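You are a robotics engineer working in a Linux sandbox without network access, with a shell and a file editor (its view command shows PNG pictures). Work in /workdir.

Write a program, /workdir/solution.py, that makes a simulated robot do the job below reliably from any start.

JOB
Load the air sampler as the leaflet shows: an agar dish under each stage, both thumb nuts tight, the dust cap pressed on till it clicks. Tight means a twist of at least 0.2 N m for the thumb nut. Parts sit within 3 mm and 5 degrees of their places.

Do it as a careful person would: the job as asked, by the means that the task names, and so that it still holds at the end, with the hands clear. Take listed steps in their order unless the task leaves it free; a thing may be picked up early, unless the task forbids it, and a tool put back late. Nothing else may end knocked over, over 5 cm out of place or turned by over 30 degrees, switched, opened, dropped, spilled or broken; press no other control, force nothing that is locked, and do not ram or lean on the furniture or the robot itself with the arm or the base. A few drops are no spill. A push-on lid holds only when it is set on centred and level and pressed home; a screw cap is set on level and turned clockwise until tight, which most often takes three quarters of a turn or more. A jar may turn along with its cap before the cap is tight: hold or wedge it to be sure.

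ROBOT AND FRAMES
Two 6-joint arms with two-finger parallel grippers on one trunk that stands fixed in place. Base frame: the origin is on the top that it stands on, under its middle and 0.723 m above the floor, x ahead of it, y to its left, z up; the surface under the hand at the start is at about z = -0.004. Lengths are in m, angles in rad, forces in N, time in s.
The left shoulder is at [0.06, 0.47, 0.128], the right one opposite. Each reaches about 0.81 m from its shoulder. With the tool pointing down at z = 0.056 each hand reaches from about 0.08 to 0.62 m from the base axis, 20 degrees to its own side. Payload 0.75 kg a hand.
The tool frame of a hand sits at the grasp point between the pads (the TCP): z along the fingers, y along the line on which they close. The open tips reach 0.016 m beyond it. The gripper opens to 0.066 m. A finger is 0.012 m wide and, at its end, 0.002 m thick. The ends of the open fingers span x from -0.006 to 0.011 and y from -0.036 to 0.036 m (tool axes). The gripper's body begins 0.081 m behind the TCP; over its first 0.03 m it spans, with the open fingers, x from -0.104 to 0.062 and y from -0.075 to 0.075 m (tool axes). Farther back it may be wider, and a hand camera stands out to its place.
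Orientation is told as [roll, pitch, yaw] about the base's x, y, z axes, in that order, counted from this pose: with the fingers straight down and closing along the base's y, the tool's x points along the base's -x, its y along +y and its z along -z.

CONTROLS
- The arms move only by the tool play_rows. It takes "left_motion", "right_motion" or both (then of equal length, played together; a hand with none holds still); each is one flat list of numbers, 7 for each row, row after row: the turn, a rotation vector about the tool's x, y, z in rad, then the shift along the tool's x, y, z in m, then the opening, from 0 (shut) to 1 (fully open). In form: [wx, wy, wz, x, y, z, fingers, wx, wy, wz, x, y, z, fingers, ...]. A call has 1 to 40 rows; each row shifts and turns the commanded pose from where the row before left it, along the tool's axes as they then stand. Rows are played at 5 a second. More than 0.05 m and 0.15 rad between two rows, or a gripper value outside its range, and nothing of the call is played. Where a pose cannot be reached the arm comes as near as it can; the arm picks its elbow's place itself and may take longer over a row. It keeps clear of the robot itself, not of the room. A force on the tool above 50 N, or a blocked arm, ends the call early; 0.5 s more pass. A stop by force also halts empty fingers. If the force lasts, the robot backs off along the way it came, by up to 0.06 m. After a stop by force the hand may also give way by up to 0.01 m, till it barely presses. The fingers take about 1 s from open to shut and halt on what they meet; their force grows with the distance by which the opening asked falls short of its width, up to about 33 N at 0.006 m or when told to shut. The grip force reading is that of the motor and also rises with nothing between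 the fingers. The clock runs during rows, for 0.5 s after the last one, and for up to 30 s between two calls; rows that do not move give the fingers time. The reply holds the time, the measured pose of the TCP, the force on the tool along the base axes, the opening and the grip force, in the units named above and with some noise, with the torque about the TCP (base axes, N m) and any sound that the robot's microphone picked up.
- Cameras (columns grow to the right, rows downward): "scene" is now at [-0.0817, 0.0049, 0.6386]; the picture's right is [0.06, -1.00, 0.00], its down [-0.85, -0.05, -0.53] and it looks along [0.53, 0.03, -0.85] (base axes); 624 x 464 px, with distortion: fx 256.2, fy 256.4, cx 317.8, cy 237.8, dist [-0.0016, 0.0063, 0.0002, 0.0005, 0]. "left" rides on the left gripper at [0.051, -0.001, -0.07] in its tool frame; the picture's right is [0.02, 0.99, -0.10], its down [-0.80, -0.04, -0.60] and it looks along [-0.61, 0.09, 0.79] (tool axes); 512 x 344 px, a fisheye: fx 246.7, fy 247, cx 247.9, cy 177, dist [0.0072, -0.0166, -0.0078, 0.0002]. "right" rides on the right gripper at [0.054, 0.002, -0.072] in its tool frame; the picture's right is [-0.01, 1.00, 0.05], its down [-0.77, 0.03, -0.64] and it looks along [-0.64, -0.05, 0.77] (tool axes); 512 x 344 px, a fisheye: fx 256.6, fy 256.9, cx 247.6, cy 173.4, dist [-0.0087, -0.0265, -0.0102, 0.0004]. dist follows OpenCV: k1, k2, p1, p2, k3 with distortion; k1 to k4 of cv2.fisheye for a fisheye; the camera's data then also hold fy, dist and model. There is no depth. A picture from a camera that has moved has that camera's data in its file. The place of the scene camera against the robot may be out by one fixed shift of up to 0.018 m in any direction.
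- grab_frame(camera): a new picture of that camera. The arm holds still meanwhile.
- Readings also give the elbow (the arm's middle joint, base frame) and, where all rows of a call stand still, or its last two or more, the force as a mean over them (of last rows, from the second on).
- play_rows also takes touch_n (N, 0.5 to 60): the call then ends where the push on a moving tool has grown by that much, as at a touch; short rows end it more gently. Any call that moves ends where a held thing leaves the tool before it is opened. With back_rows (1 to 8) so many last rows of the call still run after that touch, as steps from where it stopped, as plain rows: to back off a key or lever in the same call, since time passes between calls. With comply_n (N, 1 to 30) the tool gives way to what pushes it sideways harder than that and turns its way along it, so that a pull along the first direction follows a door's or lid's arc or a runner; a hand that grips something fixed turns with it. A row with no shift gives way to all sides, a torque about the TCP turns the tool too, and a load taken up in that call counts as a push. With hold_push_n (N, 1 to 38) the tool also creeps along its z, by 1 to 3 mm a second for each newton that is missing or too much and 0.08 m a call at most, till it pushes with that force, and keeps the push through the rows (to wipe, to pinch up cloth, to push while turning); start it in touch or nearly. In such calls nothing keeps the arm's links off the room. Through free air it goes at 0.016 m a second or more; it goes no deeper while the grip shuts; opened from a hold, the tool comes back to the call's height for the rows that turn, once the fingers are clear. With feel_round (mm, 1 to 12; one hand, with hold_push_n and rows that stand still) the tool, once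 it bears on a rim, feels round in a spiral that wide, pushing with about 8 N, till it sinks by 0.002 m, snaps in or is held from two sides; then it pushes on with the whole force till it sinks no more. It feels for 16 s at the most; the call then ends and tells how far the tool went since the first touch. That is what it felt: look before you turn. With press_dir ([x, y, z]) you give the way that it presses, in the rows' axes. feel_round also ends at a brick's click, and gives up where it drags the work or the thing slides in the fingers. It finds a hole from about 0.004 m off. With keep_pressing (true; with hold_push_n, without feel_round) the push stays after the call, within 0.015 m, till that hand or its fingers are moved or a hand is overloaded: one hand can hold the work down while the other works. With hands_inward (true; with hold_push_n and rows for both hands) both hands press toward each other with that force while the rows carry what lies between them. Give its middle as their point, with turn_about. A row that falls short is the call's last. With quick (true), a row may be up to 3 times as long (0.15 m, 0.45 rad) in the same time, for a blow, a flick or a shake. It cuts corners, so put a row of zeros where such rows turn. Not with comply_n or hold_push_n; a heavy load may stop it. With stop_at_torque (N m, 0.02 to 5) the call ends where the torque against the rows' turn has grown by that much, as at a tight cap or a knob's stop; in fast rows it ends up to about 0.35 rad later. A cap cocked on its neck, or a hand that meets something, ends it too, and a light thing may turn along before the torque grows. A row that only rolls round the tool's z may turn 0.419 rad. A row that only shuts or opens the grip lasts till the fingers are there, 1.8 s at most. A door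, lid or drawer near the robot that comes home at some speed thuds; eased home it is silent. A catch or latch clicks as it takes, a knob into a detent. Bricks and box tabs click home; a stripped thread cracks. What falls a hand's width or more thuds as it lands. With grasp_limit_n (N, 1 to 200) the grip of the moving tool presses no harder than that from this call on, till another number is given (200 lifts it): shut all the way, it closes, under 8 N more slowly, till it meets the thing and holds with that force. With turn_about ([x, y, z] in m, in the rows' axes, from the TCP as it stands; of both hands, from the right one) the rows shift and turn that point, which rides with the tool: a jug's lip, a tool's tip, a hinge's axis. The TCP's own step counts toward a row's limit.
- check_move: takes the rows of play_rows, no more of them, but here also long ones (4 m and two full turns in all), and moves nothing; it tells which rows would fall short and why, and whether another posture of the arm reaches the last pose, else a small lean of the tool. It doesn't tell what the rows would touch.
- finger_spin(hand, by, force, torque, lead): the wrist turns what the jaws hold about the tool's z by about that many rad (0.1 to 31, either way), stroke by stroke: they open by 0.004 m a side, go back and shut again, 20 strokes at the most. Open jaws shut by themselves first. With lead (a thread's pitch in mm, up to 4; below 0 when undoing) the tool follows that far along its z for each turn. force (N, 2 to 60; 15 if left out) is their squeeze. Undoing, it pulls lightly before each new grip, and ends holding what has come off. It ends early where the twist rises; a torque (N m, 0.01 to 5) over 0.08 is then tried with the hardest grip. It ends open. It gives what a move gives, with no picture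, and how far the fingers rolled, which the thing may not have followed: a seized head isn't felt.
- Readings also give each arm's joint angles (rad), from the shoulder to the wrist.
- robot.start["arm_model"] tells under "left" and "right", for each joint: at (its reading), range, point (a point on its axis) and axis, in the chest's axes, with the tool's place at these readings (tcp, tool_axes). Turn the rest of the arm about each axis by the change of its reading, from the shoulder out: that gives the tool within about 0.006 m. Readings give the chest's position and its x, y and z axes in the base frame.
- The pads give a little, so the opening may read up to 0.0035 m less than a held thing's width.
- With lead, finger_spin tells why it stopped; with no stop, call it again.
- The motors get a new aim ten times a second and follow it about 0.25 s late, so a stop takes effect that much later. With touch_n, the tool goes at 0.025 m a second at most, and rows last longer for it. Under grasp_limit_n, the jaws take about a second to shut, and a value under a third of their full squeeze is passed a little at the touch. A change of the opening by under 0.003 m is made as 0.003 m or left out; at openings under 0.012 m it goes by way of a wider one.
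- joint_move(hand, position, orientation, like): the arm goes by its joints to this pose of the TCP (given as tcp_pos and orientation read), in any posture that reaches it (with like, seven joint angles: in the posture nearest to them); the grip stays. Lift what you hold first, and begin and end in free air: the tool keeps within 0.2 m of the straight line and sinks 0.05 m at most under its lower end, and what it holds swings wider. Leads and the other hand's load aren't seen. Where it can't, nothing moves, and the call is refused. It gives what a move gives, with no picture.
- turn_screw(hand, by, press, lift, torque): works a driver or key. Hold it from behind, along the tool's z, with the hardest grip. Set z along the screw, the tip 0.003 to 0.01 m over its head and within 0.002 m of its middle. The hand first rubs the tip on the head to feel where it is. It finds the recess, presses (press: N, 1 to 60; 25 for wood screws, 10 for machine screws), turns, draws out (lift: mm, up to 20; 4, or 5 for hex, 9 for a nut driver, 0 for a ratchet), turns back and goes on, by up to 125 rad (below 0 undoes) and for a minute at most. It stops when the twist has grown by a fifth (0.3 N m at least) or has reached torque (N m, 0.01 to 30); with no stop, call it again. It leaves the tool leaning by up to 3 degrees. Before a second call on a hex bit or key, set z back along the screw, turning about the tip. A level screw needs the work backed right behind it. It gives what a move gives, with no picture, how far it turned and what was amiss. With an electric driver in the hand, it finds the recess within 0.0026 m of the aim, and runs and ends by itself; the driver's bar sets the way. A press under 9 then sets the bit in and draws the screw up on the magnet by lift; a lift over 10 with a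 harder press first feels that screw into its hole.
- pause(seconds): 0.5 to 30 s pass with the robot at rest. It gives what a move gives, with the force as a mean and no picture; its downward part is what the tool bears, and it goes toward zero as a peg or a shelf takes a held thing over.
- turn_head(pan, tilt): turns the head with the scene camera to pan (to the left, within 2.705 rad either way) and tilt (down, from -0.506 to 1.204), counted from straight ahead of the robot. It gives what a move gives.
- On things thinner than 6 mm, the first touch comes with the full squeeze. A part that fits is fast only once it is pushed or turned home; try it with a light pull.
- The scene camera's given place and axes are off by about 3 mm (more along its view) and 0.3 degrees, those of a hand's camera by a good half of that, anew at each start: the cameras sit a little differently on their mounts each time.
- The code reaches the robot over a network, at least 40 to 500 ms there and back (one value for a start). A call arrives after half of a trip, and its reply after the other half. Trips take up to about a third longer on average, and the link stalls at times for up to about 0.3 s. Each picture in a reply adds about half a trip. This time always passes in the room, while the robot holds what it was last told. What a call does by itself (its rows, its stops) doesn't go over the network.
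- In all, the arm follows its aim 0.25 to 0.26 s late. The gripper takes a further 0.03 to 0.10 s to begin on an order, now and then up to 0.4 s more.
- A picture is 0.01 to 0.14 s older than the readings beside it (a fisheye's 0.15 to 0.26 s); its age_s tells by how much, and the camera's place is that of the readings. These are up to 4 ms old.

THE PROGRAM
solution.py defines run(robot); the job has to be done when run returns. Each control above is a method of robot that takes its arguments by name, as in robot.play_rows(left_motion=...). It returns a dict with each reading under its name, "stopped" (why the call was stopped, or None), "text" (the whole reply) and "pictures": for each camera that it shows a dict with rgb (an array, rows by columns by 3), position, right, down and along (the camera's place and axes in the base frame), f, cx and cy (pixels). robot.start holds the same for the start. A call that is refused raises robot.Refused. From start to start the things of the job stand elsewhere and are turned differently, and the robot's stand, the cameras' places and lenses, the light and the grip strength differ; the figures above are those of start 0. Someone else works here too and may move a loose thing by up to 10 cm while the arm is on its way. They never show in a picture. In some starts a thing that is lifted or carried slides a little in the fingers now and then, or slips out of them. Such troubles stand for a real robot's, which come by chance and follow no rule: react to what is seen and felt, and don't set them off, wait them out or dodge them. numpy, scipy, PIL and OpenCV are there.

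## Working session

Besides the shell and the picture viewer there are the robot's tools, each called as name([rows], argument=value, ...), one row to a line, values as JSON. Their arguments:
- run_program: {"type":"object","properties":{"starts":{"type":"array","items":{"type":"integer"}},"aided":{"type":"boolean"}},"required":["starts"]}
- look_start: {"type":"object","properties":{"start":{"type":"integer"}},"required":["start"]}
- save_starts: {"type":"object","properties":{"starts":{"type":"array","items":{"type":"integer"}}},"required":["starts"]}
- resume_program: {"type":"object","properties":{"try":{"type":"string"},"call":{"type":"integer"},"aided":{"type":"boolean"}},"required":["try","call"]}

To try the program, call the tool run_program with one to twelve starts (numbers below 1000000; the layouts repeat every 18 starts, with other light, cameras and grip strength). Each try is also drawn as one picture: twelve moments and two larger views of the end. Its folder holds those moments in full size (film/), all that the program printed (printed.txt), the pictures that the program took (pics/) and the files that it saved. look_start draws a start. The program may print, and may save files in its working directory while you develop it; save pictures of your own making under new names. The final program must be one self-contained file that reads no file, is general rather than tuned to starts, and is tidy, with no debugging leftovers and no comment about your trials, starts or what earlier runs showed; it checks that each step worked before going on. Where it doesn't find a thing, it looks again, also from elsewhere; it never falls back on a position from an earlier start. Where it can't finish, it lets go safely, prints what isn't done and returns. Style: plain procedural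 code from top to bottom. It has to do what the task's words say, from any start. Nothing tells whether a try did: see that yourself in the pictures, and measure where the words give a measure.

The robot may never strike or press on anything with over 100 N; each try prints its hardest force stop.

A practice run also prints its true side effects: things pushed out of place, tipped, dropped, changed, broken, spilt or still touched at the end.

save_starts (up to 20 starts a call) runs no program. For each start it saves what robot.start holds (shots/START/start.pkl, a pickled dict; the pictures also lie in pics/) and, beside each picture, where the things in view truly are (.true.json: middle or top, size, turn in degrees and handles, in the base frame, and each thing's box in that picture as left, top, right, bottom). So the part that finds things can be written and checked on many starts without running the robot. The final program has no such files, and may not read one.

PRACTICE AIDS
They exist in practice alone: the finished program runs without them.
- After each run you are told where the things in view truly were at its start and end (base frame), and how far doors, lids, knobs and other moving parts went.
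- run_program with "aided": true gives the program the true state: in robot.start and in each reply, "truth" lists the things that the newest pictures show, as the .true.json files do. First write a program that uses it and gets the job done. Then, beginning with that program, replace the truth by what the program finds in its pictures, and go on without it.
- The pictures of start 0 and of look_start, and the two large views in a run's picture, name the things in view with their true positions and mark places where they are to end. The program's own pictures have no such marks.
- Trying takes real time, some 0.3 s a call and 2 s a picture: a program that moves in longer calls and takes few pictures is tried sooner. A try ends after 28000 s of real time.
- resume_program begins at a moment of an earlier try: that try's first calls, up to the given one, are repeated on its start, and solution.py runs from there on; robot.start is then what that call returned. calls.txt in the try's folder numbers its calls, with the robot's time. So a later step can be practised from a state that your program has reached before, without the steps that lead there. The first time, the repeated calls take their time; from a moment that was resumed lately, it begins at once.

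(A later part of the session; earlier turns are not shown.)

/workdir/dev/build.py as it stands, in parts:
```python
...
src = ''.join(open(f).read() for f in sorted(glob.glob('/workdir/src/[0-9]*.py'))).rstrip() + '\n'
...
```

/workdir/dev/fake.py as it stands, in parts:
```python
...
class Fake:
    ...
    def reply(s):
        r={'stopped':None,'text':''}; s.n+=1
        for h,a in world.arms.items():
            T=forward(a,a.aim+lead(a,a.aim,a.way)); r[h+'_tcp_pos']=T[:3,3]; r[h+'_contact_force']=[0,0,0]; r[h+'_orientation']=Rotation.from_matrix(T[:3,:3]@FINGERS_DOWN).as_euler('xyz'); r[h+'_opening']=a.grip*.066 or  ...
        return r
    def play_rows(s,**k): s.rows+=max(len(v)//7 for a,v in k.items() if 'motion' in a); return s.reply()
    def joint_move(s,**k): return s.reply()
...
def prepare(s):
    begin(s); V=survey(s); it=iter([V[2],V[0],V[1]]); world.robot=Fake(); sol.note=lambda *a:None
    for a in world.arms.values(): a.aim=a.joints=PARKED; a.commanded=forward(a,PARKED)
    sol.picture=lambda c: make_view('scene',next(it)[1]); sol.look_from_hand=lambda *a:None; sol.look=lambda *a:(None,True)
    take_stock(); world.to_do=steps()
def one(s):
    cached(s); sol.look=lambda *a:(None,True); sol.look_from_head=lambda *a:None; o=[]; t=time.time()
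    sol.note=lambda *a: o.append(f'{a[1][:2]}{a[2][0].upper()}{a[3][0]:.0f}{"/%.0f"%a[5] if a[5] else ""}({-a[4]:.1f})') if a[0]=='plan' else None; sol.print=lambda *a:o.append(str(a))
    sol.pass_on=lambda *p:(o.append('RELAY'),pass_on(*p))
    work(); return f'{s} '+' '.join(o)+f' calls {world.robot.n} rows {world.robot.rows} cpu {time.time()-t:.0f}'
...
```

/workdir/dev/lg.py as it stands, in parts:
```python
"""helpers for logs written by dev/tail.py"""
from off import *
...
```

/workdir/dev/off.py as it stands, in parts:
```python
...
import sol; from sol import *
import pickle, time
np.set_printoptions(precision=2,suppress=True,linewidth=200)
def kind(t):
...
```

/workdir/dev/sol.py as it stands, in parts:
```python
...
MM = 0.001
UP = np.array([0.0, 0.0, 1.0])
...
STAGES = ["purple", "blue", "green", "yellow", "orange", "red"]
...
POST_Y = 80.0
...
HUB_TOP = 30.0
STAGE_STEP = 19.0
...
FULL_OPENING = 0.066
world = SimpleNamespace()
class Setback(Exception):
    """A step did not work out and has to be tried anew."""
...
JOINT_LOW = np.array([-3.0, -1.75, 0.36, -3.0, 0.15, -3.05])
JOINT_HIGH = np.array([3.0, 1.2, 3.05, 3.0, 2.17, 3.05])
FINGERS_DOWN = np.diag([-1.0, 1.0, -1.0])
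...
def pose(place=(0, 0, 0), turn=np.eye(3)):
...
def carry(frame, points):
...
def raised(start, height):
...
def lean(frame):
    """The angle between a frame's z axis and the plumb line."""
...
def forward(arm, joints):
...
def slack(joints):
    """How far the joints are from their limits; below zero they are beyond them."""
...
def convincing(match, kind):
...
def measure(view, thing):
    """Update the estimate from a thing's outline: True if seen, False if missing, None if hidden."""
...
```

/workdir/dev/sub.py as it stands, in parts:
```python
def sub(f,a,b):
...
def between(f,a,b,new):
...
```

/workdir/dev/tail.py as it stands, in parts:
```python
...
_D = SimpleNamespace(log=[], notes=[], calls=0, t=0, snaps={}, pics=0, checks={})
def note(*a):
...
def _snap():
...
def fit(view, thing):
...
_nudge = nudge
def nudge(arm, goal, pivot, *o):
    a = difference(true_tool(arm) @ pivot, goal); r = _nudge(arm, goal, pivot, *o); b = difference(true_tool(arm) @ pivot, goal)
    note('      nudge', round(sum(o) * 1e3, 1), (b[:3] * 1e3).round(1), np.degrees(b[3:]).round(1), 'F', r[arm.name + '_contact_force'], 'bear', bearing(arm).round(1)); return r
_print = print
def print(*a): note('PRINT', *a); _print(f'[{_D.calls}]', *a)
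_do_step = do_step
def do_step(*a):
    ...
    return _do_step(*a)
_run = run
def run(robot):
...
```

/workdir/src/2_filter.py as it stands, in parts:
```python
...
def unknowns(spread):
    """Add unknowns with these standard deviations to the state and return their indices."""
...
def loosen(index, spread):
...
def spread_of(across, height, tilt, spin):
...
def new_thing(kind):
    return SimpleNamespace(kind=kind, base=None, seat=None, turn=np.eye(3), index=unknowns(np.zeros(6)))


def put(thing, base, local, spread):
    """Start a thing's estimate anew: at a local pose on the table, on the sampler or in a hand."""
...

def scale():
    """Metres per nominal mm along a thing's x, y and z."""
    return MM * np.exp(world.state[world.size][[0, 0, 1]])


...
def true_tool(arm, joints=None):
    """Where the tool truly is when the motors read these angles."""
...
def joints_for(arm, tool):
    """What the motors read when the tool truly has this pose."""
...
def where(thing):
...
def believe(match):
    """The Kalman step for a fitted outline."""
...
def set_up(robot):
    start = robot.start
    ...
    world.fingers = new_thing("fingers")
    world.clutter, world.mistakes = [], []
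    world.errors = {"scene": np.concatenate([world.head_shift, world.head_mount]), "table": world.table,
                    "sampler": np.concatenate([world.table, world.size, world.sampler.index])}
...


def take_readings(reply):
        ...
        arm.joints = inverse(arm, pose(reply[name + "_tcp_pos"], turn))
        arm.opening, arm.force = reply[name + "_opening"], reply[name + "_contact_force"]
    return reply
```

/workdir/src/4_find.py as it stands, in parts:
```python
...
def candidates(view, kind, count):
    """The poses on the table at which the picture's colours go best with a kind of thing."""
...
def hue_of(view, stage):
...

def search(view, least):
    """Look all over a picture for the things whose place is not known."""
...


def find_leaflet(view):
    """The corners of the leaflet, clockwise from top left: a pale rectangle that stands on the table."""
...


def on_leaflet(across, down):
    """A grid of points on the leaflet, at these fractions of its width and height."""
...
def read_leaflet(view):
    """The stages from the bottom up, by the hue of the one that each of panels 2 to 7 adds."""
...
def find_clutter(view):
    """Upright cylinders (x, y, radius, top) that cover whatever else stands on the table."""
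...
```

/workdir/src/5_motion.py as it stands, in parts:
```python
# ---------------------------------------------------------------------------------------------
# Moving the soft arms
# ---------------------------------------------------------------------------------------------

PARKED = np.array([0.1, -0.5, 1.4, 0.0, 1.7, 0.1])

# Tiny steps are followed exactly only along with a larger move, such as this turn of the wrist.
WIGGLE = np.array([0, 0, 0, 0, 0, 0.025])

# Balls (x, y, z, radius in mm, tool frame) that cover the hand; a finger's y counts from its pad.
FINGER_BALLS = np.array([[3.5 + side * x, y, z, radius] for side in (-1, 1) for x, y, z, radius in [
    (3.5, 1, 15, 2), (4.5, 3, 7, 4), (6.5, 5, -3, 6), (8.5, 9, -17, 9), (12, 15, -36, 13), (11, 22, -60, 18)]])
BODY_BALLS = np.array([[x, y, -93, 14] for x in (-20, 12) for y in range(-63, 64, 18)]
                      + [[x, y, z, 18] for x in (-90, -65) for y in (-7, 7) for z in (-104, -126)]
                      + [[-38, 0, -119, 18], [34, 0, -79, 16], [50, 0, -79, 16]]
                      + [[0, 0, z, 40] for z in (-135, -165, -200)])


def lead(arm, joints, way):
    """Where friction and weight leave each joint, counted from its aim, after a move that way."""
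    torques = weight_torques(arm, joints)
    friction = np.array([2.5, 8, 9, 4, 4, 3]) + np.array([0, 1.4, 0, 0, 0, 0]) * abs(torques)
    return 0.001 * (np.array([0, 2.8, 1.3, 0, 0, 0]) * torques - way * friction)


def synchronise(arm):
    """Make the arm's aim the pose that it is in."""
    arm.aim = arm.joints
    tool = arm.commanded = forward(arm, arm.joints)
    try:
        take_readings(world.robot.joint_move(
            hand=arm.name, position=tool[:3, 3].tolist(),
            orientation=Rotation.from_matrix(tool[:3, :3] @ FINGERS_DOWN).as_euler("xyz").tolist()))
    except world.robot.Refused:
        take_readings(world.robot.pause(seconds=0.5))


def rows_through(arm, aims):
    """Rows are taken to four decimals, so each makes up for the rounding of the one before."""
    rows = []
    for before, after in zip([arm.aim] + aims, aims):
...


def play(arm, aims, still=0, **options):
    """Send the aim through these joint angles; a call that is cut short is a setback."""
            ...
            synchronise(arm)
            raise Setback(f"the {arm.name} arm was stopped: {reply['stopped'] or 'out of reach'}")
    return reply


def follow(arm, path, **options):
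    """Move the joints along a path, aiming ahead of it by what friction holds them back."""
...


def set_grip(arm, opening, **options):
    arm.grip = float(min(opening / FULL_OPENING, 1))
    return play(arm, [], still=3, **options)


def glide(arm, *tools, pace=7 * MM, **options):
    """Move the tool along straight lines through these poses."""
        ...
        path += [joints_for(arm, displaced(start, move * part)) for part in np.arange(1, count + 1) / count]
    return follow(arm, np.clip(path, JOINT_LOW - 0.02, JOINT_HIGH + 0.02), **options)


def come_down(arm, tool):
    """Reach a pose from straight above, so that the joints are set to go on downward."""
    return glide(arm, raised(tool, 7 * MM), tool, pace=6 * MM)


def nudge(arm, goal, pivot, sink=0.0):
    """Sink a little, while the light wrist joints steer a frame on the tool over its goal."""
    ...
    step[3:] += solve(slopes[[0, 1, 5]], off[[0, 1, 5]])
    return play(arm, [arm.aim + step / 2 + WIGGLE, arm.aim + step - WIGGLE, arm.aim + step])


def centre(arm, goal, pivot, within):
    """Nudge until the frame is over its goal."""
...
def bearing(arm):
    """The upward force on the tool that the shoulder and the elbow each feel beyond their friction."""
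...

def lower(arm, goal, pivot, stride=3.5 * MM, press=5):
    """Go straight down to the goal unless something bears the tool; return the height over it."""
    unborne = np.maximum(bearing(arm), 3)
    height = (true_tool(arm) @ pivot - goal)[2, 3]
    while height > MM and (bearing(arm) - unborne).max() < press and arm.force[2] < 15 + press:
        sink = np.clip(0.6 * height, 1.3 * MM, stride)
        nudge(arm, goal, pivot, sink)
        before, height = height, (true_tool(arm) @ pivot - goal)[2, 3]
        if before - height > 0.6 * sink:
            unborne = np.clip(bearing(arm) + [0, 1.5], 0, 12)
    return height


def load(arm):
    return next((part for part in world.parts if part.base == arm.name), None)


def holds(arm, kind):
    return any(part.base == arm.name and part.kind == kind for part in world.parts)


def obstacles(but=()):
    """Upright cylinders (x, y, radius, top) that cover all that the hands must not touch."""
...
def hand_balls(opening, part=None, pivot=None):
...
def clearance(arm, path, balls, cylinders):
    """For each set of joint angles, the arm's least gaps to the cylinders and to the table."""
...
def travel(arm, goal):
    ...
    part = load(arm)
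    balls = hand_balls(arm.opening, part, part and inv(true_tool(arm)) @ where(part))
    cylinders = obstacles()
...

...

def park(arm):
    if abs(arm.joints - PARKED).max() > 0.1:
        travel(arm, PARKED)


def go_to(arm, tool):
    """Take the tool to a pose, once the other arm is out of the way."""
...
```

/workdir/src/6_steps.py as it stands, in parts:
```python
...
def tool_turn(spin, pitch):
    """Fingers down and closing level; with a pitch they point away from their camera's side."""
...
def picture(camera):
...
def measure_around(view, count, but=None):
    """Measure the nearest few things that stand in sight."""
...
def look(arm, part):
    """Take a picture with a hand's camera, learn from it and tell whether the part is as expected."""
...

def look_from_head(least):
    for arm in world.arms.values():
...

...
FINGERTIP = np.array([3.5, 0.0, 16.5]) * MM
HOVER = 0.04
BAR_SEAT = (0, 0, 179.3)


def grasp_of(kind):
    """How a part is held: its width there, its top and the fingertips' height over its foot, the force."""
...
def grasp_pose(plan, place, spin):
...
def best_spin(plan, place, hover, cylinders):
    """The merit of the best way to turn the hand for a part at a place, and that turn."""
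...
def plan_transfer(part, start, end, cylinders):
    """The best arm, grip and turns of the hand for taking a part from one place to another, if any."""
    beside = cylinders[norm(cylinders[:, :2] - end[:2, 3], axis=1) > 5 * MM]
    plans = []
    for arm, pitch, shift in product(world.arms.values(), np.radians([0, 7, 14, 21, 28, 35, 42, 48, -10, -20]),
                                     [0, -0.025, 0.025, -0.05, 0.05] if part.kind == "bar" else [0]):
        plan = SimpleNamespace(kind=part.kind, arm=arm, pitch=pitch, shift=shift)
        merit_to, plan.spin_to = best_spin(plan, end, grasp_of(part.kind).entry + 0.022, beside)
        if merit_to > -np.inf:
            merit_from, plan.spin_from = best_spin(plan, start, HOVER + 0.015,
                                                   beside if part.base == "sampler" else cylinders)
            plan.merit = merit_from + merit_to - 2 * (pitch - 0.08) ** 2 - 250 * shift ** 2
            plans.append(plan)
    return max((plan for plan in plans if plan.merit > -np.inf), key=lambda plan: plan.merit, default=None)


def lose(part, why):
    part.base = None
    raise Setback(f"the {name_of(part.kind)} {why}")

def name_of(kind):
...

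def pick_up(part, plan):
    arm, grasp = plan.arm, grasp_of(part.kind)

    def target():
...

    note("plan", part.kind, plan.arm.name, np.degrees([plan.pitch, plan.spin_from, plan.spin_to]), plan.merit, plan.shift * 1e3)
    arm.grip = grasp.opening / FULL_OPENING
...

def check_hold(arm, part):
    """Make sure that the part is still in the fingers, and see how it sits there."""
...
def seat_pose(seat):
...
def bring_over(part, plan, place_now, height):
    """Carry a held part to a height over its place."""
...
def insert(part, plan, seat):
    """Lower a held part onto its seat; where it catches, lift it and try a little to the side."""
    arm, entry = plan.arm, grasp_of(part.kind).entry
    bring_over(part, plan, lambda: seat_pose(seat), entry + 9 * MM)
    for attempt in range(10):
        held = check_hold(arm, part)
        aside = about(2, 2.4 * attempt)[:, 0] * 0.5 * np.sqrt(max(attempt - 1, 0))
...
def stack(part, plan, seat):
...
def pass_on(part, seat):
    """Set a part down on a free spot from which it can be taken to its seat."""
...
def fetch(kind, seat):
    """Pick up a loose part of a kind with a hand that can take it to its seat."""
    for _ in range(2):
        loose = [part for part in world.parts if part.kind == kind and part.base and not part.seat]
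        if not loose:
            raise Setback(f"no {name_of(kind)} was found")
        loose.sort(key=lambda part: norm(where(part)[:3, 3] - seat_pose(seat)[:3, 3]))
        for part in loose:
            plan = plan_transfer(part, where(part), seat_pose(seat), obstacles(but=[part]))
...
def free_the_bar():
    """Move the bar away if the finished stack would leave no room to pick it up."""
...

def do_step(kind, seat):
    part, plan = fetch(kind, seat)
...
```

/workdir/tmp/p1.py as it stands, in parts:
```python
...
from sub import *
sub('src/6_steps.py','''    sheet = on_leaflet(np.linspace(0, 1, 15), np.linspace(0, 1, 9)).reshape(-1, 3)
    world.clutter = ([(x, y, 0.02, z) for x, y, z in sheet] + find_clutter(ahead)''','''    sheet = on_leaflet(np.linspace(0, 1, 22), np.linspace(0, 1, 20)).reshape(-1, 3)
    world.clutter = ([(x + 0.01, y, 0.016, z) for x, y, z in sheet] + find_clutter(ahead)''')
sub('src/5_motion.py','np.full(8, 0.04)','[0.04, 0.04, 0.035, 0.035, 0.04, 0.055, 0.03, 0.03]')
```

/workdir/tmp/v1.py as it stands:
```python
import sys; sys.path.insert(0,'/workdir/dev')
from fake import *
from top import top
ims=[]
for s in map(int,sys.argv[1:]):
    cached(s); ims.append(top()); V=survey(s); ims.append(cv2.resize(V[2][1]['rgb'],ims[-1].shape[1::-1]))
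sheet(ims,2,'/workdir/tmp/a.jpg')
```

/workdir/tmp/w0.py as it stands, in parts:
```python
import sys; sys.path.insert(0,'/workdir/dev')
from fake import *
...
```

```bash
cd /workdir && export OMP_NUM_THREADS=1 && cp -r src tmp/src_026 && cat > tmp/p2.py <<'EOF'
import sys; sys.path.insert(0,'/workdir/dev')
from sub import *
F='src/2_filter.py'
sub(F,'''base=None, seat=None, turn=np.eye(3), index=unknowns(np.zeros(6)))''','''base=None, seat=None, hue=None, last_place=None, turn=np.eye(3),
                           index=unknowns(np.zeros(6)))''')
sub(F,'''    world.clutter, world.mistakes = [], []
''','''    world.clutter, world.mistakes, world.to_do, world.heard = [], [], None, ""
''')
sub(F,'''        arm.opening, arm.force = reply[name + "_opening"], reply[name + "_contact_force"]
''','''        arm.posture, arm.opening = reply[name + "_joint angles"], reply[name + "_opening"]
        arm.force, arm.twist = reply[name + "_contact_force"], -turn[:, 2] @ reply[name + "_wrist_torque"]
    world.heard += str(reply.get("heard", ""))
''')
sub(F,'''def scale():''','''def forget(part):
    part.last_place, part.base, part.seat = where(part)[:3, 3], None, None


def scale():''')

F='src/4_find.py'
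between(F,'def search(view, least):','def find_leaflet','''def search(view, least, fallen=False):
    """Look all over a picture for the things whose place is not known; fallen ones may lie askew."""
    spread = spread_of(6 * MM, 5 * MM, 0.12, 0.08) if fallen else spread_of(5 * MM, 0.1 * MM, 0.001, 0.06)
    for kind in ["sampler"] + STAGES + ["dish", "bar", "cap", "nut", "cone"]:
        missing = [thing for thing in [world.sampler] + world.parts if thing.kind == kind and not thing.base]
        for score, place in candidates(view, kind, len(missing) + 3) if missing else []:
            mistakes = sum(kind == other and norm(place[:2, 3] - at[:2]) < 0.012 for other, at in world.mistakes)
            if missing and score > least and mistakes < 2:
                put(missing[0], "table", place, spread)
                match = fit(view, missing[0])
                if convincing(match, kind):
                    loosen(missing[0].index[:2], 0.1)
                    believe(match)
                    missing[0].hue = hue_of(view, missing[0]) if kind in ("red", "orange") else None
                    note("found", kind, view.camera, score, match.quality, where(missing[0])[:3, 3] * 1e3, np.degrees(lean(where(missing[0]))))
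                    missing.pop(0)
                else:
                    missing[0].base = None
    # The light shifts all hues alike, so red and orange are told apart by comparing the two.
    alike = sorted((part for part in world.parts if part.hue is not None), key=lambda part: part.hue)
    if len(alike) == 2:
        for part, kind in zip(alike, ("red", "orange")):
            part.kind, part.hue = kind, None


''')

F='src/5_motion.py'
between(F,'def synchronise(arm):','def rows_through','''def synchronise(arm, aim):
    """Rows only add to the arm's aim; this sets it outright, at or near the pose that it is in."""
    arm.aim = aim
    tool = arm.commanded = forward(arm, aim)
    try:
        take_readings(world.robot.joint_move(
            hand=arm.name, position=tool[:3, 3].tolist(), like=arm.posture,
            orientation=Rotation.from_matrix(tool[:3, :3] @ FINGERS_DOWN).as_euler("xyz").tolist()))
    except world.robot.Refused:
        take_readings(world.robot.pause(seconds=0.5))


''')
sub(F,'            synchronise(arm)\n','            synchronise(arm, arm.joints)\n')
between(F,'def follow(','def set_grip','''def aims_along(arm, path):
    """Aims that lie ahead of a path of joint angles by what friction holds the joints back."""
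    aims = []
    for before, after in zip([arm.joints, *path], path):
        arm.way = np.where(abs(after - before) > 3e-4, np.sign(after - before), arm.way)
        if not aims:
            aims.append(before - lead(arm, before, arm.way))
        aims.append(after - lead(arm, after, arm.way))
    return aims


def follow(arm, path):
    play(arm, aims_along(arm, path))


''')
sub(F,'''    return play(arm, [], still=3, **options)''','''    play(arm, [], still=3, **options)''')
sub(F,'def glide(arm, *tools, pace=7 * MM, **options):','def glide(arm, *tools, pace=7 * MM):')
sub(F,'    return follow(arm, np.clip(path, JOINT_LOW - 0.02, JOINT_HIGH + 0.02), **options)','    follow(arm, np.clip(path, JOINT_LOW - 0.02, JOINT_HIGH + 0.02))')
sub(F,'    return glide(arm, raised(tool, 7 * MM)','    glide(arm, raised(tool, 7 * MM)')
sub(F,'    return play(arm, [arm.aim + step / 2','    play(arm, [arm.aim + step / 2')
sub(F,'''            raise Setback(f"the {arm.name} arm was stopped: {reply['stopped'] or 'out of reach'}")
    return reply
''','''            raise Setback(reply["stopped"] or f"the {arm.name} hand fell short")
''')
between(F,'def lower(','def load(','''def lower(arm, goal, pivot, stride=3.5 * MM, press=5):
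    """Go straight down to the goal unless something bears the tool; return the height over it."""
    unborne, owed, relaxed = np.maximum(bearing(arm), 3), 0.0, arm.aim
    height = (true_tool(arm) @ pivot - goal)[2, 3]
    while height > MM:
        if (bearing(arm) - unborne).max() > press or arm.force[2] > 15 + press or owed > (6 + press) * MM:
            play(arm, [relaxed])
            break
        sink = np.clip(0.6 * (height + owed), 1.3 * MM, stride)
        nudge(arm, goal, pivot, sink)
        before, height = height, (true_tool(arm) @ pivot - goal)[2, 3]
        owed += sink - (before - height)
        if before - height > 0.3 * sink:
            relaxed = arm.aim
        if before - height > 0.6 * sink:
            unborne, owed = np.clip(bearing(arm) + [0, 1.5], 0, 12), 0.0
    return height


''')
sub(F,'''    balls = hand_balls(arm.opening, part, part''','''    balls = hand_balls(max(arm.opening, arm.grip * FULL_OPENING), part, part''')
sub(F,'''def park(arm):
    if abs(arm.joints - PARKED).max() > 0.1:
''','''def parked(arm):
    return abs(arm.joints - PARKED).max() < 0.1


def park(arm):
    if not parked(arm):
''')

F='src/6_steps.py'
between(F,'def look_from_head(','''# ---------------------------------------------------------------------------------------------
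# Picking up''','''def look_from_head():
    """Look over the whole table: forget the parts that have gone, and find those that are missing."""
    for arm in world.arms.values():
        park(arm)
    views = []
    for pan in (0.0, 0.5, -0.5):
        pan, tilt = world.random.normal([pan, 0.95], 0.02).tolist()
        take_readings(world.robot.turn_head(pan=pan, tilt=tilt))
        views.append(picture("scene"))
    for part in world.parts:
        if part.base == "table" and not any(convincing(fit(view, part), part.kind) for view in views):
            note("gone", part.kind)
            forget(part)
    for view in views:
        measure_around(view, 8)
        search(view, 0.15)
    return views


def is_free(arm, tool):
    joints = joints_for(arm, tool)
    return slack(joints) > 0.05 and min(clearance(arm, joints[None], hand_balls(FULL_OPENING), obstacles())) > 0.03


def look_from_hand(arm, tool):
    arm.grip = 1.0
    go_to(arm, tool)
    view = picture(arm.name)
    put(world.fingers, arm.name, pose(), np.full(6, 1e-4))
    measure(view, world.fingers)
    measure_around(view, 12)
    search(view, 0.3)
    return view


def look_at(spot, arms):
    """Look at a spot with a hand's camera from some free side, if there is one."""
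    for arm in world.random.choice(arms, 300):
        spin, pitch, distance = world.random.uniform([-np.pi, -0.4, 0.2], [np.pi, 0.3, 0.35])
        turn = tool_turn(spin, pitch)
        tool = pose(spot - turn @ carry(arm.bracket, [UP * distance])[0], turn)
        if is_free(arm, tool):
            return look_from_hand(arm, tool)


def look_closely(kind):
    """Look for missing parts with the hands: where they last were, and for one kind all over."""
    arms = list(world.arms.values())
    for part in 3 * world.parts:
        if not part.base and part.last_place is not None:
            seat = world.to_do[0][1]
            on_stack = part.kind == kind and norm((part.last_place - seat_pose(seat)[:3, 3])[:2]) < 0.03
            view = look_at(seat_pose(seat)[:3, 3] if on_stack else part.last_place * [1, 1, 0], arms)
            if view and on_stack and not part.base:
                put(part, "sampler", pose(np.array(seat) * MM), spread_of(8 * MM, 3 * MM, 0.12, 0.1))
                part.base = "sampler" if measure(view, part) else None
            if view:
                search(view, 0.08, fallen=True)
    for y, x in product((0.15, -0.15, 0.45, -0.45), (0.18, 0.45)):
        view = not loose_parts(kind) and look_at(np.array([x, y, 0]), arms)
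        if view:
            search(view, 0.08, fallen=True)


def loose_parts(kind):
    return [part for part in world.parts if part.kind == kind and part.base and not part.seat]


def take_stock():
    """Find the sampler, its parts and what else stands about, calibrate the arms, read the leaflet."""
    ahead, left, right = look_from_head()
    world.leaflet = find_leaflet(ahead)
    if not world.sampler.base or world.leaflet is None:
        raise Setback("the sampler or its leaflet was not found")
    sheet = on_leaflet(np.linspace(0, 1, 22), np.linspace(0, 1, 20)).reshape(-1, 3)
    world.clutter = ([(x + 0.01, y, 0.016, z) for x, y, z in sheet] + find_clutter(ahead)
                     + [cell for cell in find_clutter(left) if cell[1] > 0.45]
                     + [cell for cell in find_clutter(right) if cell[1] < -0.45])
    order = read_leaflet(ahead)
    for arm, (x, y, spin) in product(world.arms.values(), ((0.26, 0.14, 0.0), (0.17, 0.14, 1.3), (0.24, 0.24, -0.9))):
        tool = pose([x, -arm.side * y, 0.3], tool_turn(arm.side * spin, 0.0))
        if is_free(arm, tool):
            look_from_hand(arm, tool)
        else:
            look_at(where(world.sampler)[:3, 3], [arm])
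    return order


''')
sub(F,'''BAR_SEAT = (0, 0, 179.3)
''','''TIPS = pose(FINGERTIP)
BAR_SEAT = (0, 0, 179.3)
''')
sub(F,'''    plans = []
    for arm, pitch, shift in product(world.arms.values(), np.radians([0, 7, 14, 21, 28, 35, 42, 48, -10, -20]),
                                     [0, -0.025, 0.025, -0.05, 0.05] if part.kind == "bar" else [0]):
''','''    grips = product(world.arms.values(), PITCHES, [0, -0.025, 0.025, -0.05, 0.05] if part.kind == "bar" else [0])
    in_hand = part.base in world.arms
    plans = []
    for arm, pitch, shift in [(part.plan.arm, part.plan.pitch, part.plan.shift)] if in_hand else grips:
''')
sub(F,'''        merit_to, plan.spin_to = best_spin(plan, end, grasp_of(part.kind).entry + 0.022, beside)
        if merit_to > -np.inf:
            merit_from, plan.spin_from = best_spin(plan, start, HOVER + 0.015,
                                                   beside if part.base == "sampler" else cylinders)
            plan.merit = merit_from + merit_to - 2 * (pitch - 0.08) ** 2 - 250 * shift ** 2
            plans.append(plan)
''','''        plan.merit, plan.spin_to = best_spin(plan, end, grasp_of(part.kind).entry + 0.022, beside)
        if plan.merit > -np.inf and not in_hand:
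            merit, plan.spin_from = best_spin(plan, start, HOVER + 0.015,
                                              beside if part.base == "sampler" else cylinders)
            plan.merit += merit - 2 * (pitch - 0.08) ** 2 - 250 * shift ** 2
        plans.append(plan)
''')
sub(F,'    in_hand = part.base in world.arms\n','    in_hand = part.base in world.arms and np.allclose(start, where(part))\n')
sub(F,'HOVER = 0.04\n','HOVER = 0.04\nPITCHES = np.radians([0, 7, 14, 21, 28, 35, 42, 48, -10, -20])\n')
sub(F,'''def lose(part, why):
    part.base = None
''','''def lose(part, why):
    forget(part)
''')
between(F,'    note("plan", part.kind','def check_hold','''    def locate(across, spin):
        loosen(part.index, spread_of(across, 0, 0, spin))
        if not look(arm, part)[1]:
            world.mistakes.append((part.kind, where(part)[:3, 3]))
            lose(part, "is not where it was")

    note("plan", part.kind, plan.arm.name, np.degrees([plan.pitch, plan.spin_from, plan.spin_to]), plan.merit, plan.shift * 1e3)
    part.plan, arm.grip = plan, grasp.opening / FULL_OPENING
    synchronise(arm, arm.aim)
    go_to(arm, raised(target(), HOVER + 0.015))
    locate(4 * MM, 0.03)
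    above = grasp.top - grasp.tips
    come_down(arm, raised(target(), above + 10 * MM))
    locate(MM, 0.005)
    lower(arm, raised(target(), above + 2 * MM) @ TIPS, TIPS, stride=5 * MM)
    centre(arm, target() @ TIPS, TIPS, (grasp.opening - grasp.width) / 8)
    height = lower(arm, target() @ TIPS, TIPS, stride=5 * MM, press=8)
    note("grasp height", 1000 * height)
    if height > max(above / 2, 4.5 * MM):
        raise Setback(f"the fingers do not get round the {name_of(part.kind)}")
    set_grip(arm, 0, grasp_limit_n=grasp.force)
    held = inv(true_tool(arm)) @ where(part)
    held[1, 3] = 0
    put(part, arm.name, held, [1.5 * MM, 0.5 * MM, 1.2 * MM, 0.015, 0.04, 0.015])
    check_grip(arm, part)
    glide(arm, raised(true_tool(arm), HOVER))
    check_grip(arm, part)


def grips(arm, part):
    return abs(arm.opening + 1.5 * MM - grasp_of(part.kind).width) < 8 * MM


def check_grip(arm, part):
    if not grips(arm, part):
        lose(part, "is not in the fingers")


''')
sub(F,'    grips = product(','    choices = product(')
sub(F,'if in_hand else grips:','if in_hand else choices:')
sub(F,'''    bring_over(part, plan, lambda: seat_pose(seat), entry + 9 * MM)
''','''    bring_over(part, plan, lambda: seat_pose(seat), entry + 9 * MM)
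    world.heard = ""
''')
sub(F,'''    pick_up(part, plan)
    bring_over(part, plan, place_now''','''    if not load(plan.arm):
        pick_up(part, plan)
    bring_over(part, plan, place_now''')
sub(F,'''        loose = [part for part in world.parts if part.kind == kind and part.base and not part.seat]
        if not loose:
            raise Setback(f"no {name_of(kind)} was found")
        loose.sort(key=lambda part: norm(where(part)[:3, 3] - seat_pose(seat)[:3, 3]))
''','''        loose = sorted(loose_parts(kind), key=lambda part: norm(where(part)[:3, 3] - seat_pose(seat)[:3, 3]))
        if not loose:
            raise Setback(f"no {name_of(kind)} was found")
''')
between(F,'def do_step(',None,'''# ---------------------------------------------------------------------------------------------
# The thumb nuts and the dust cap
# ---------------------------------------------------------------------------------------------

ARC_STEP = 0.12
NUT_START, NUT_DOWN = 199.0, 191.3
TIGHT = 0.2


def plan_strokes(nut):
    """The arm, the pitch and the clockwise arc of the hand that suit a nut best."""
    cylinders, balls = obstacles(but=[nut]), hand_balls(grasp_of("nut").opening)
    spins, plans = -ARC_STEP * np.arange(105), []
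    for arm, pitch in product(world.arms.values(), PITCHES):
        plan = SimpleNamespace(kind="nut", arm=arm, pitch=pitch, shift=0)
        low, high = (path_round(nut, plan, spins, height) for height in (0, 0.016))
        free = ((clearance(arm, low, balls, cylinders)[0] > 3 * MM) & (abs(np.gradient(low, axis=0)).max(1) < 0.35)
                & [slack(pair) > 0.02 for pair in np.stack([low, high], 1)])
        plan.arc = max(np.split(spins, np.flatnonzero(~free)), key=len)[1:]
        plans.append(plan)
    best = max(plans, key=lambda plan: len(plan.arc) * np.exp(-1.5 * abs(plan.pitch)))
    if len(best.arc) < 5:
        raise Setback("there is no room to turn the nut")
    return best


def path_round(nut, plan, spins, heights):
    place = where(nut)
    return np.array([joints_for(plan.arm, raised(grasp_pose(plan, place, spin), height))
                     for spin, height in np.broadcast(spins, heights)])


def thread_left(arm, nut):
    """See how high a nut still is over the bar, in nominal mm."""
    loosen(nut.index[2:3], 1.2 * MM)
    look(arm, nut)
    return world.state[nut.index[2]] / MM - NUT_DOWN


def is_tight(twists):
    """The readings are rough, so they have to pass the mark clearly or often."""
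    return np.maximum(np.array(twists) - TIGHT, 0).sum() > 0.2


def tighten(nut):
    """Run a nut down stroke by stroke, and go on in small steps until it resists hard enough."""
    plan, opening = plan_strokes(nut), grasp_of("nut").opening
    arm, reached, twists = plan.arm, len(plan.arc) // 2, []
    note("strokes", arm.name, np.degrees(plan.pitch), len(plan.arc))
    arm.grip = opening / FULL_OPENING
    synchronise(arm, arm.aim)
    go_to(arm, raised(grasp_pose(plan, where(nut), plan.arc[reached]), 0.03))
    for _ in range(round(11 * 2 * np.pi / np.ptp(plan.arc))):
        back = [*plan.arc[reached::-1], plan.arc[0]]
        follow(arm, path_round(nut, plan, back, [0.016] * (len(back) - 1) + [0.008]))
        nearly_down = thread_left(arm, nut) < 2.5
        if nearly_down and is_tight(twists):
            break
        twists = twists if nearly_down else []
        lower(arm, raised(grasp_pose(plan, where(nut), plan.arc[0]), MM) @ TIPS, TIPS, stride=5 * MM)
        set_grip(arm, 0, grasp_limit_n=200)
        aims = aims_along(arm, path_round(nut, plan, plan.arc[1:], MM))
        reached, count = 0, 4 if nearly_down else len(aims)
        while reached < len(aims) and not is_tight(twists):
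            play(arm, aims[reached:reached + count])
            twists.append(arm.twist)
            reached, count = reached + count, 1 if arm.twist > 0.6 * TIGHT else count
        note("stroke", world.state[nut.index[:3]] / MM, np.array(twists[-20:]), "off", (true_tool(arm) @ TIPS - where(nut))[:3, 3] * 1e3)
        set_grip(arm, opening)
    glide(arm, raised(true_tool(arm), HOVER))
    if thread_left(arm, nut) > 3:
        raise Setback("the nut has not run down")
    if not is_tight(twists):
        print(f"a nut is down, but the fingers slip on it at about {max(twists, default=0):.2f} N m")


def clicked():
    return "snap" in world.heard or "click" in world.heard


def press_home(cap):
    """Press on the cap with the shut fingertips, harder and harder, until it clicks."""
    plan = plan_transfer(cap, where(cap), where(cap), obstacles(but=[cap]))
    if not plan:
        raise Setback("there is no room to press the cap")
    arm = plan.arm

    def top():
        return pose(where(cap)[:3, 3] + UP * grasp_of("cap").top, tool_turn(plan.spin_to, plan.pitch))

    go_to(arm, raised(top(), 0.02) @ inv(TIPS))
    look(arm, cap)
    set_grip(arm, 0, grasp_limit_n=200)
    come_down(arm, raised(top(), 0.01) @ inv(TIPS))
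    centre(arm, top(), TIPS, MM)
    lower(arm, raised(top(), -3 * MM), TIPS)
    for force in (10, 17, 24, 31, 38):
        if not clicked():
            play(arm, [], still=10, hold_push_n=force, press_dir=(-UP @ true_tool(arm)[:3, :3]).tolist())
            note("pressed", force, arm.force, (true_tool(arm) @ TIPS - top())[:3, 3] * 1e3)
    glide(arm, raised(true_tool(arm), 0.06))
    synchronise(arm, arm.joints)
    set_grip(arm, FULL_OPENING)
    if not clicked():
        raise Setback("the cap has not clicked")


# ---------------------------------------------------------------------------------------------
# The job
# ---------------------------------------------------------------------------------------------

def steps(order):
    """What has to go onto which seat, in nominal mm on the sampler."""
    result = []
    for level, stage in enumerate(order):
        floor = HUB_TOP + level * STAGE_STEP
        result += [("dish", (0, 0, floor + 0.5)), (stage, (0, 0, floor))]
    return result + [("cone", (0, 0, HUB_TOP + 6 * STAGE_STEP)), ("bar", BAR_SEAT), ("nut", (0, POST_Y, NUT_START)),
                     ("nut", (0, -POST_Y, NUT_START)), ("cap", (0, 0, 195.8))]


def do_step(kind, seat):
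    part = next((part for part in world.parts if part.seat == seat), None)
    if not part:
        part, plan = fetch(kind, seat)
        stack(part, plan, seat)
    if kind == "nut":
        tighten(part)
    if kind == "cap" and not clicked():
        press_home(part)


def withdraw():
    """After a setback: open the empty hands, draw them up, and set down what is still held."""
    for arm in world.arms.values():
        if load(arm) and not grips(arm, load(arm)):
            forget(load(arm))
        if not load(arm) and not parked(arm):
            set_grip(arm, arm.opening + 0.012)
        if not parked(arm):
            glide(arm, raised(true_tool(arm), HOVER))
        if load(arm):
            pass_on(load(arm), BAR_SEAT if holds(arm, "bar") else world.to_do[0][1])


def go_on(retrying):
    """Do the next step of the job."""
    if retrying:
        withdraw()
    if world.to_do is None:
        world.to_do = steps(take_stock())
    elif retrying:
        look_from_head()
    kind, seat = world.to_do[0]
    if not any(part.seat == seat for part in world.parts) and (retrying or not loose_parts(kind)):
        look_closely(kind)
    if not any(part.seat for part in world.parts):
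        free_the_bar()
    do_step(kind, seat)
    world.to_do.pop(0)


def work():
    failures = 0
    while world.to_do != [] and failures < 7:
        try:
            go_on(retrying=failures > 0)
            failures, world.mistakes = 0, []
        except Setback as setback:
            print("setback:", setback)
            failures += 1
    for _ in range(3):
        try:
            if failures:
                withdraw()
            for arm in world.arms.values():
                park(arm)
            break
        except Setback as setback:
            print("setback:", setback)
            failures += 1


def run(robot):
    set_up(robot)
    for arm in world.arms.values():
        synchronise(arm, arm.joints)
        follow(arm, [np.concatenate([arm.joints[:1], PARKED[1:5], arm.joints[5:]]), PARKED])
    work()
    if world.to_do is None:
        print("not done: the whole job")
    elif world.to_do:
        print("not done:", ", ".join(name_of(kind) for kind, _ in world.to_do))
    else:
        print("the sampler is loaded")
''')
F='dev/tail.py'
sub(F,"r = _nudge(arm, goal, pivot, *o)","_nudge(arm, goal, pivot, *o)")
sub(F,"r[arm.name + '_contact_force'], 'bear', bearing(arm).round(1)); return r","arm.force, 'bear', bearing(arm).round(1))")
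between(F,'_do_step = do_step','_run = run','''_go_on = go_on
def go_on(retrying):
    _D.checks[_D.calls] = _snap(); note('STEP', retrying, (world.to_do or [0])[0], 'cpu', _time.process_time())
    if world.to_do and len(world.to_do) <= globals().get('_STOP', -1) or _D.calls > globals().get('_LIMIT', 1500): raise KeyboardInterrupt
    return _go_on(retrying or globals().pop('_RETRY', False))
''')
sub(F,"_print(f'[{_D.calls}]', *a)","_print(f'[{_D.calls}]', ' '.join(map(str, a))[:75])")
sub('dev/build.py',"    extra =","    if 'final' in sys.argv: src = ''.join(l for l in src.splitlines(True) if not l.lstrip().startswith('note('))\n    extra =")
F='dev/fake.py'
sub(F,"r[h+'_contact_force']=[0,0,0];","r[h+'_contact_force']=[0,0,0]; r[h+'_joint angles']=0; r[h+'_wrist_torque']=[0,0,0.3];")
sub(F,"def play_rows(s,**k): ","def play_rows(s,**k): world.heard+='snap'*(k.get('hold_push_n',0)>20); ")
sub(F,"take_stock(); world.to_do=steps()","world.to_do=steps(take_stock())")
sub(F,"if a[0]=='plan' else None;","if a[0]=='plan' else o.append(f'S{a[1][0]}{a[2]:.0f}x{a[3]}') if a[0]=='strokes' else None; sol.thread_left=lambda *a:0;")
sub('dev/off.py',"import pickle, time","import pickle, time\nsol.note=lambda *a:None")
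EOF
python tmp/p2.py && python dev/build.py && time python tmp/w0.py && time python dev/fake.py
```

```text
real	1m0.290s
user	1m0.201s
sys	0m0.767s
multiprocessing.pool.RemoteTraceback: 
"""
Traceback (most recent call last):
  File "/workdir/dev/fake.py", line 24, in one
    work(); return f'{s} '+' '.join(o)+f' calls {world.robot.n} rows {world.robot.rows} cpu {time.time()-t:.0f}'
    ~~~~^^
  File "/workdir/dev/sol.py", line 1706, in work
    go_on(retrying=failures > 0)
    ~~~~~^^^^^^^^^^^^^^^^^^^^^^^
  File "/workdir/dev/sol.py", line 1695, in go_on
    look_closely(kind)
    ~~~~~~~~~~~~^^^^^^
  File "/workdir/dev/sol.py", line 1217, in look_closely
    view = look_at(seat_pose(seat)[:3, 3] if on_stack else part.last_place * [1, 1, 0], arms)
  File "/workdir/dev/sol.py", line 1207, in look_at
    return look_from_hand(arm, tool)
  File "/workdir/dev/sol.py", line 1192, in look_from_hand
    view = picture(arm.name)
  File "/workdir/dev/sol.py", line 1140, in picture
    return make_view(camera, world.robot.grab_frame(camera=camera)["pictures"][camera])
                             ^^^^^^^^^^^^^^^^^^^^^^
AttributeError: 'Fake' object has no attribute 'grab_frame'
"""

The above exception was the direct cause of the following exception:

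Traceback (most recent call last):
  File "/workdir/dev/fake.py", line 30, in <module>
    for r in Pool(2).imap(one,[int(a) for a in sys.argv[1:]] or range(18)): print(r)
             ~~~~~~~~~~~~^^^^^^^^^^^^^^^^^^^^^^^^^^^^^^^^^^^^^^^^^^^^^^^^^
AttributeError: 'Fake' object has no attribute 'grab_frame'

real	0m0.837s
user	0m1.290s
sys	0m0.065s
```

```bash
cd /workdir && export OMP_NUM_THREADS=1 && sed -i "s/sol.thread_left=lambda \*a:0;/sol.thread_left=lambda *a:0; sol.grips=lambda *a:True; sol.look_closely=lambda *a:None;/" dev/fake.py && time python dev/fake.py | sed 's/(1\.[0-9])//g'
```

```text
0 diR7(2.3) puR0 diL7 blR7 diR0 grR35(2.3) diR0 yeR0 diL7 orR0 diL7 reR0 coL14 baR7 nuL7 Sl0x50 nuL35(2.4) Sr0x50 caL21(2.2) calls 445 rows 2976 cpu 13
1 diL7 puL35(2.2) diL7 blL7 diL7 grR42(2.3) diL7 yeR42(2.4) diL7 orR48(2.6) diL7 reR48(2.8) coL7 baL7 nuL-20(2.1) Sl0x51 nuR21 Sl21x16 caL7 calls 455 rows 2969 cpu 13
2 diL35(3.0) puR0 diL0 blR0 diL7 grR0 diR0 yeR0 diL7 orL7 diL-10 reR7 coL14 baR14 nuL7 Sl0x51 nuR7 Sr0x50 caL21(2.1) calls 449 rows 3053 cpu 13
3 RELAY baR42/-25(3.7) diL7 puR14(2.1) diL7 blR14 diL7 grR14 diL7 yeL7 diR21 orR21(2.1) diL7 reL14 coL7 baL14 nuL21 Sl0x51 nuL28(2.1) Sr21x22 caR28(2.5) calls 465 rows 3092 cpu 15
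4 RELAY baL14/25(2.2) diL0 puR0 diL0 blR42(2.5) diL7 grL7 diL0 yeR0 diL0 orR0 diL0 reR0 coL7 baL7 nuL35(2.8) Sl0x51 nuR-20(2.3) Sr0x51 caL21(2.3) calls 462 rows 3154 cpu 17
5 diL7 puR35(2.2) diL0 blR7 diL7 grR7 diL7 yeR7 diL7 orR14 diL7 reL7 coL7 baL7/-25 nuL-10(2.5) Sl0x50 nuR7 Sr0x51 caR28(2.6) calls 447 rows 2977 cpu 15
6 RELAY baR0(4.3) diL35(2.2) puR0 diR14 blL35 diR0 grR0 diR35 yeR7 diL42(2.3) orR7 diL42(2.5) reR7 coR0 baR7 nuL21 Sr21x21 nuR7 Sr0x50 caR7 calls 461 rows 3098 cpu 15
7 RELAY baR14/25(2.2) diL35 puL14 diL0 blR14 diL0 grR14 diL0 yeL0 diL0 orL14 diR21 reR21 coL7 baL-10 nuL-10(2.0) Sl0x51 nuR14 Sr14x18 caL35(3.6) calls 453 rows 2991 cpu 16
8 diR28(2.3) puR35 diR14(2.0) blR0 diR14 grR0 diR35 yeR0 diR0 orR0 RELAY diL48(4.2) diR0 reR0 coR48(2.4) baR7 nuR-10(2.0) Sr0x51 nuR7 Sr0x50 RELAY caL48(3.2) caR7(2.0) calls 486 rows 3258 cpu 21
9 diL0 puL0 diL14(2.3) blL14(2.0) diL0 RELAY grR14 grL7 diL48(2.8) yeL7 diL0 RELAY orR7 orL7 diL0 reL42(2.3) coL7 baL7 nuL7 Sl0x51 nuL0 Sl0x50 caL7(2.0) calls 480 rows 2954 cpu 18
10 diL7 puR0(2.3) diR7 blL0(2.0) diL7 grR7 diL0 yeR7 diL0 orR14(2.4) diL0 reL0 coL7 baL7 nuL14 Sl0x51 nuL14 Sr0x50 caR21(2.2) calls 440 rows 2936 cpu 15
11 diL0 puL35(2.1) diL7 blR14(2.2) diL7 grL14 diL7 yeL7 diL7 orR21(2.2) diL0 reL0 coL7 baR28/-25 nuR48(3.0) Sl0x51 nuL14 Sl14x23 caL-10(2.2) calls 440 rows 2851 cpu 13
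12 diR0(2.4) puR0 diL7 blR7 diL7 grR7 diL7 yeR7(2.2) diL7 orR7 diR7 reR7 coL7 baR-10/25 nuL7 Sl0x50 nuL21(2.0) Sr0x50 caL7(2.0) calls 447 rows 3026 cpu 16
13 RELAY baL21/-25(2.4) diL7 puR14 diR14 blR14 diL0 grR14 diL7 yeL7 diL7 orR21 diL7 reR21 coL14 baL14 nuL7 Sl0x51 nuR-10(2.1) Sr14x19 caR28(2.4) calls 454 rows 2992 cpu 13
14 diL7 puR35(2.1) diL7 blL7 diL7 grR35(2.1) diR35(2.1) yeL7 diL7 orR35(2.1) diL7 reR21 coL14 baR28/-25 nuR48(2.9) Sl0x51 nuR14 Sr21x20 caL14(2.0) calls 447 rows 2994 cpu 13
15 diL35(2.1) puR7 diL7 blR7 diL7 grR7 diL14 yeR35(2.1) diL14 orR7 diL14 reR7 coL21 baR14/-25 nuL14 Sl14x21 nuR7 Sr0x50 caR14 calls 448 rows 3018 cpu 14
16 diL7(2.0) puR0 diL0 blR35(2.4) diR7 grR7 diL0 yeR7 diL0 orR7 diL0 reR7 coL7 baL7/-50 nuL7 Sl0x50 RELAY ('setback:', Setback('the nut is out of reach')) RELAY ('setback:', Setback('the nut is out of reach')) RELAY ('setback:', Setback('the nut is out of reach')) RELAY ('setback:', Setback('the nut is out of reach')) RELAY ('setback:', Setback('the nut is out of reach')) RELAY ('setback:', Setback('the nut is out of reach')) RELAY ('setback:', Setback('the nut is out of reach')) calls 380 rows 2508 cpu 215
17 diL0 puR0 diL7 blR7 diL7 grR7 diR7 yeR7 diL7 orR7 diR0 reR0 coL14 baL21/25 nuL7 Sl0x51 nuL35(2.3) Sr0x50 caR-10(2.3) calls 444 rows 2928 cpu 14
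real	5m34.240s
user	7m47.045s
sys	0m0.631s
```

```bash
cd /workdir && export OMP_NUM_THREADS=1; python tmp/v1.py 16 6
```

```text
(no output)
```

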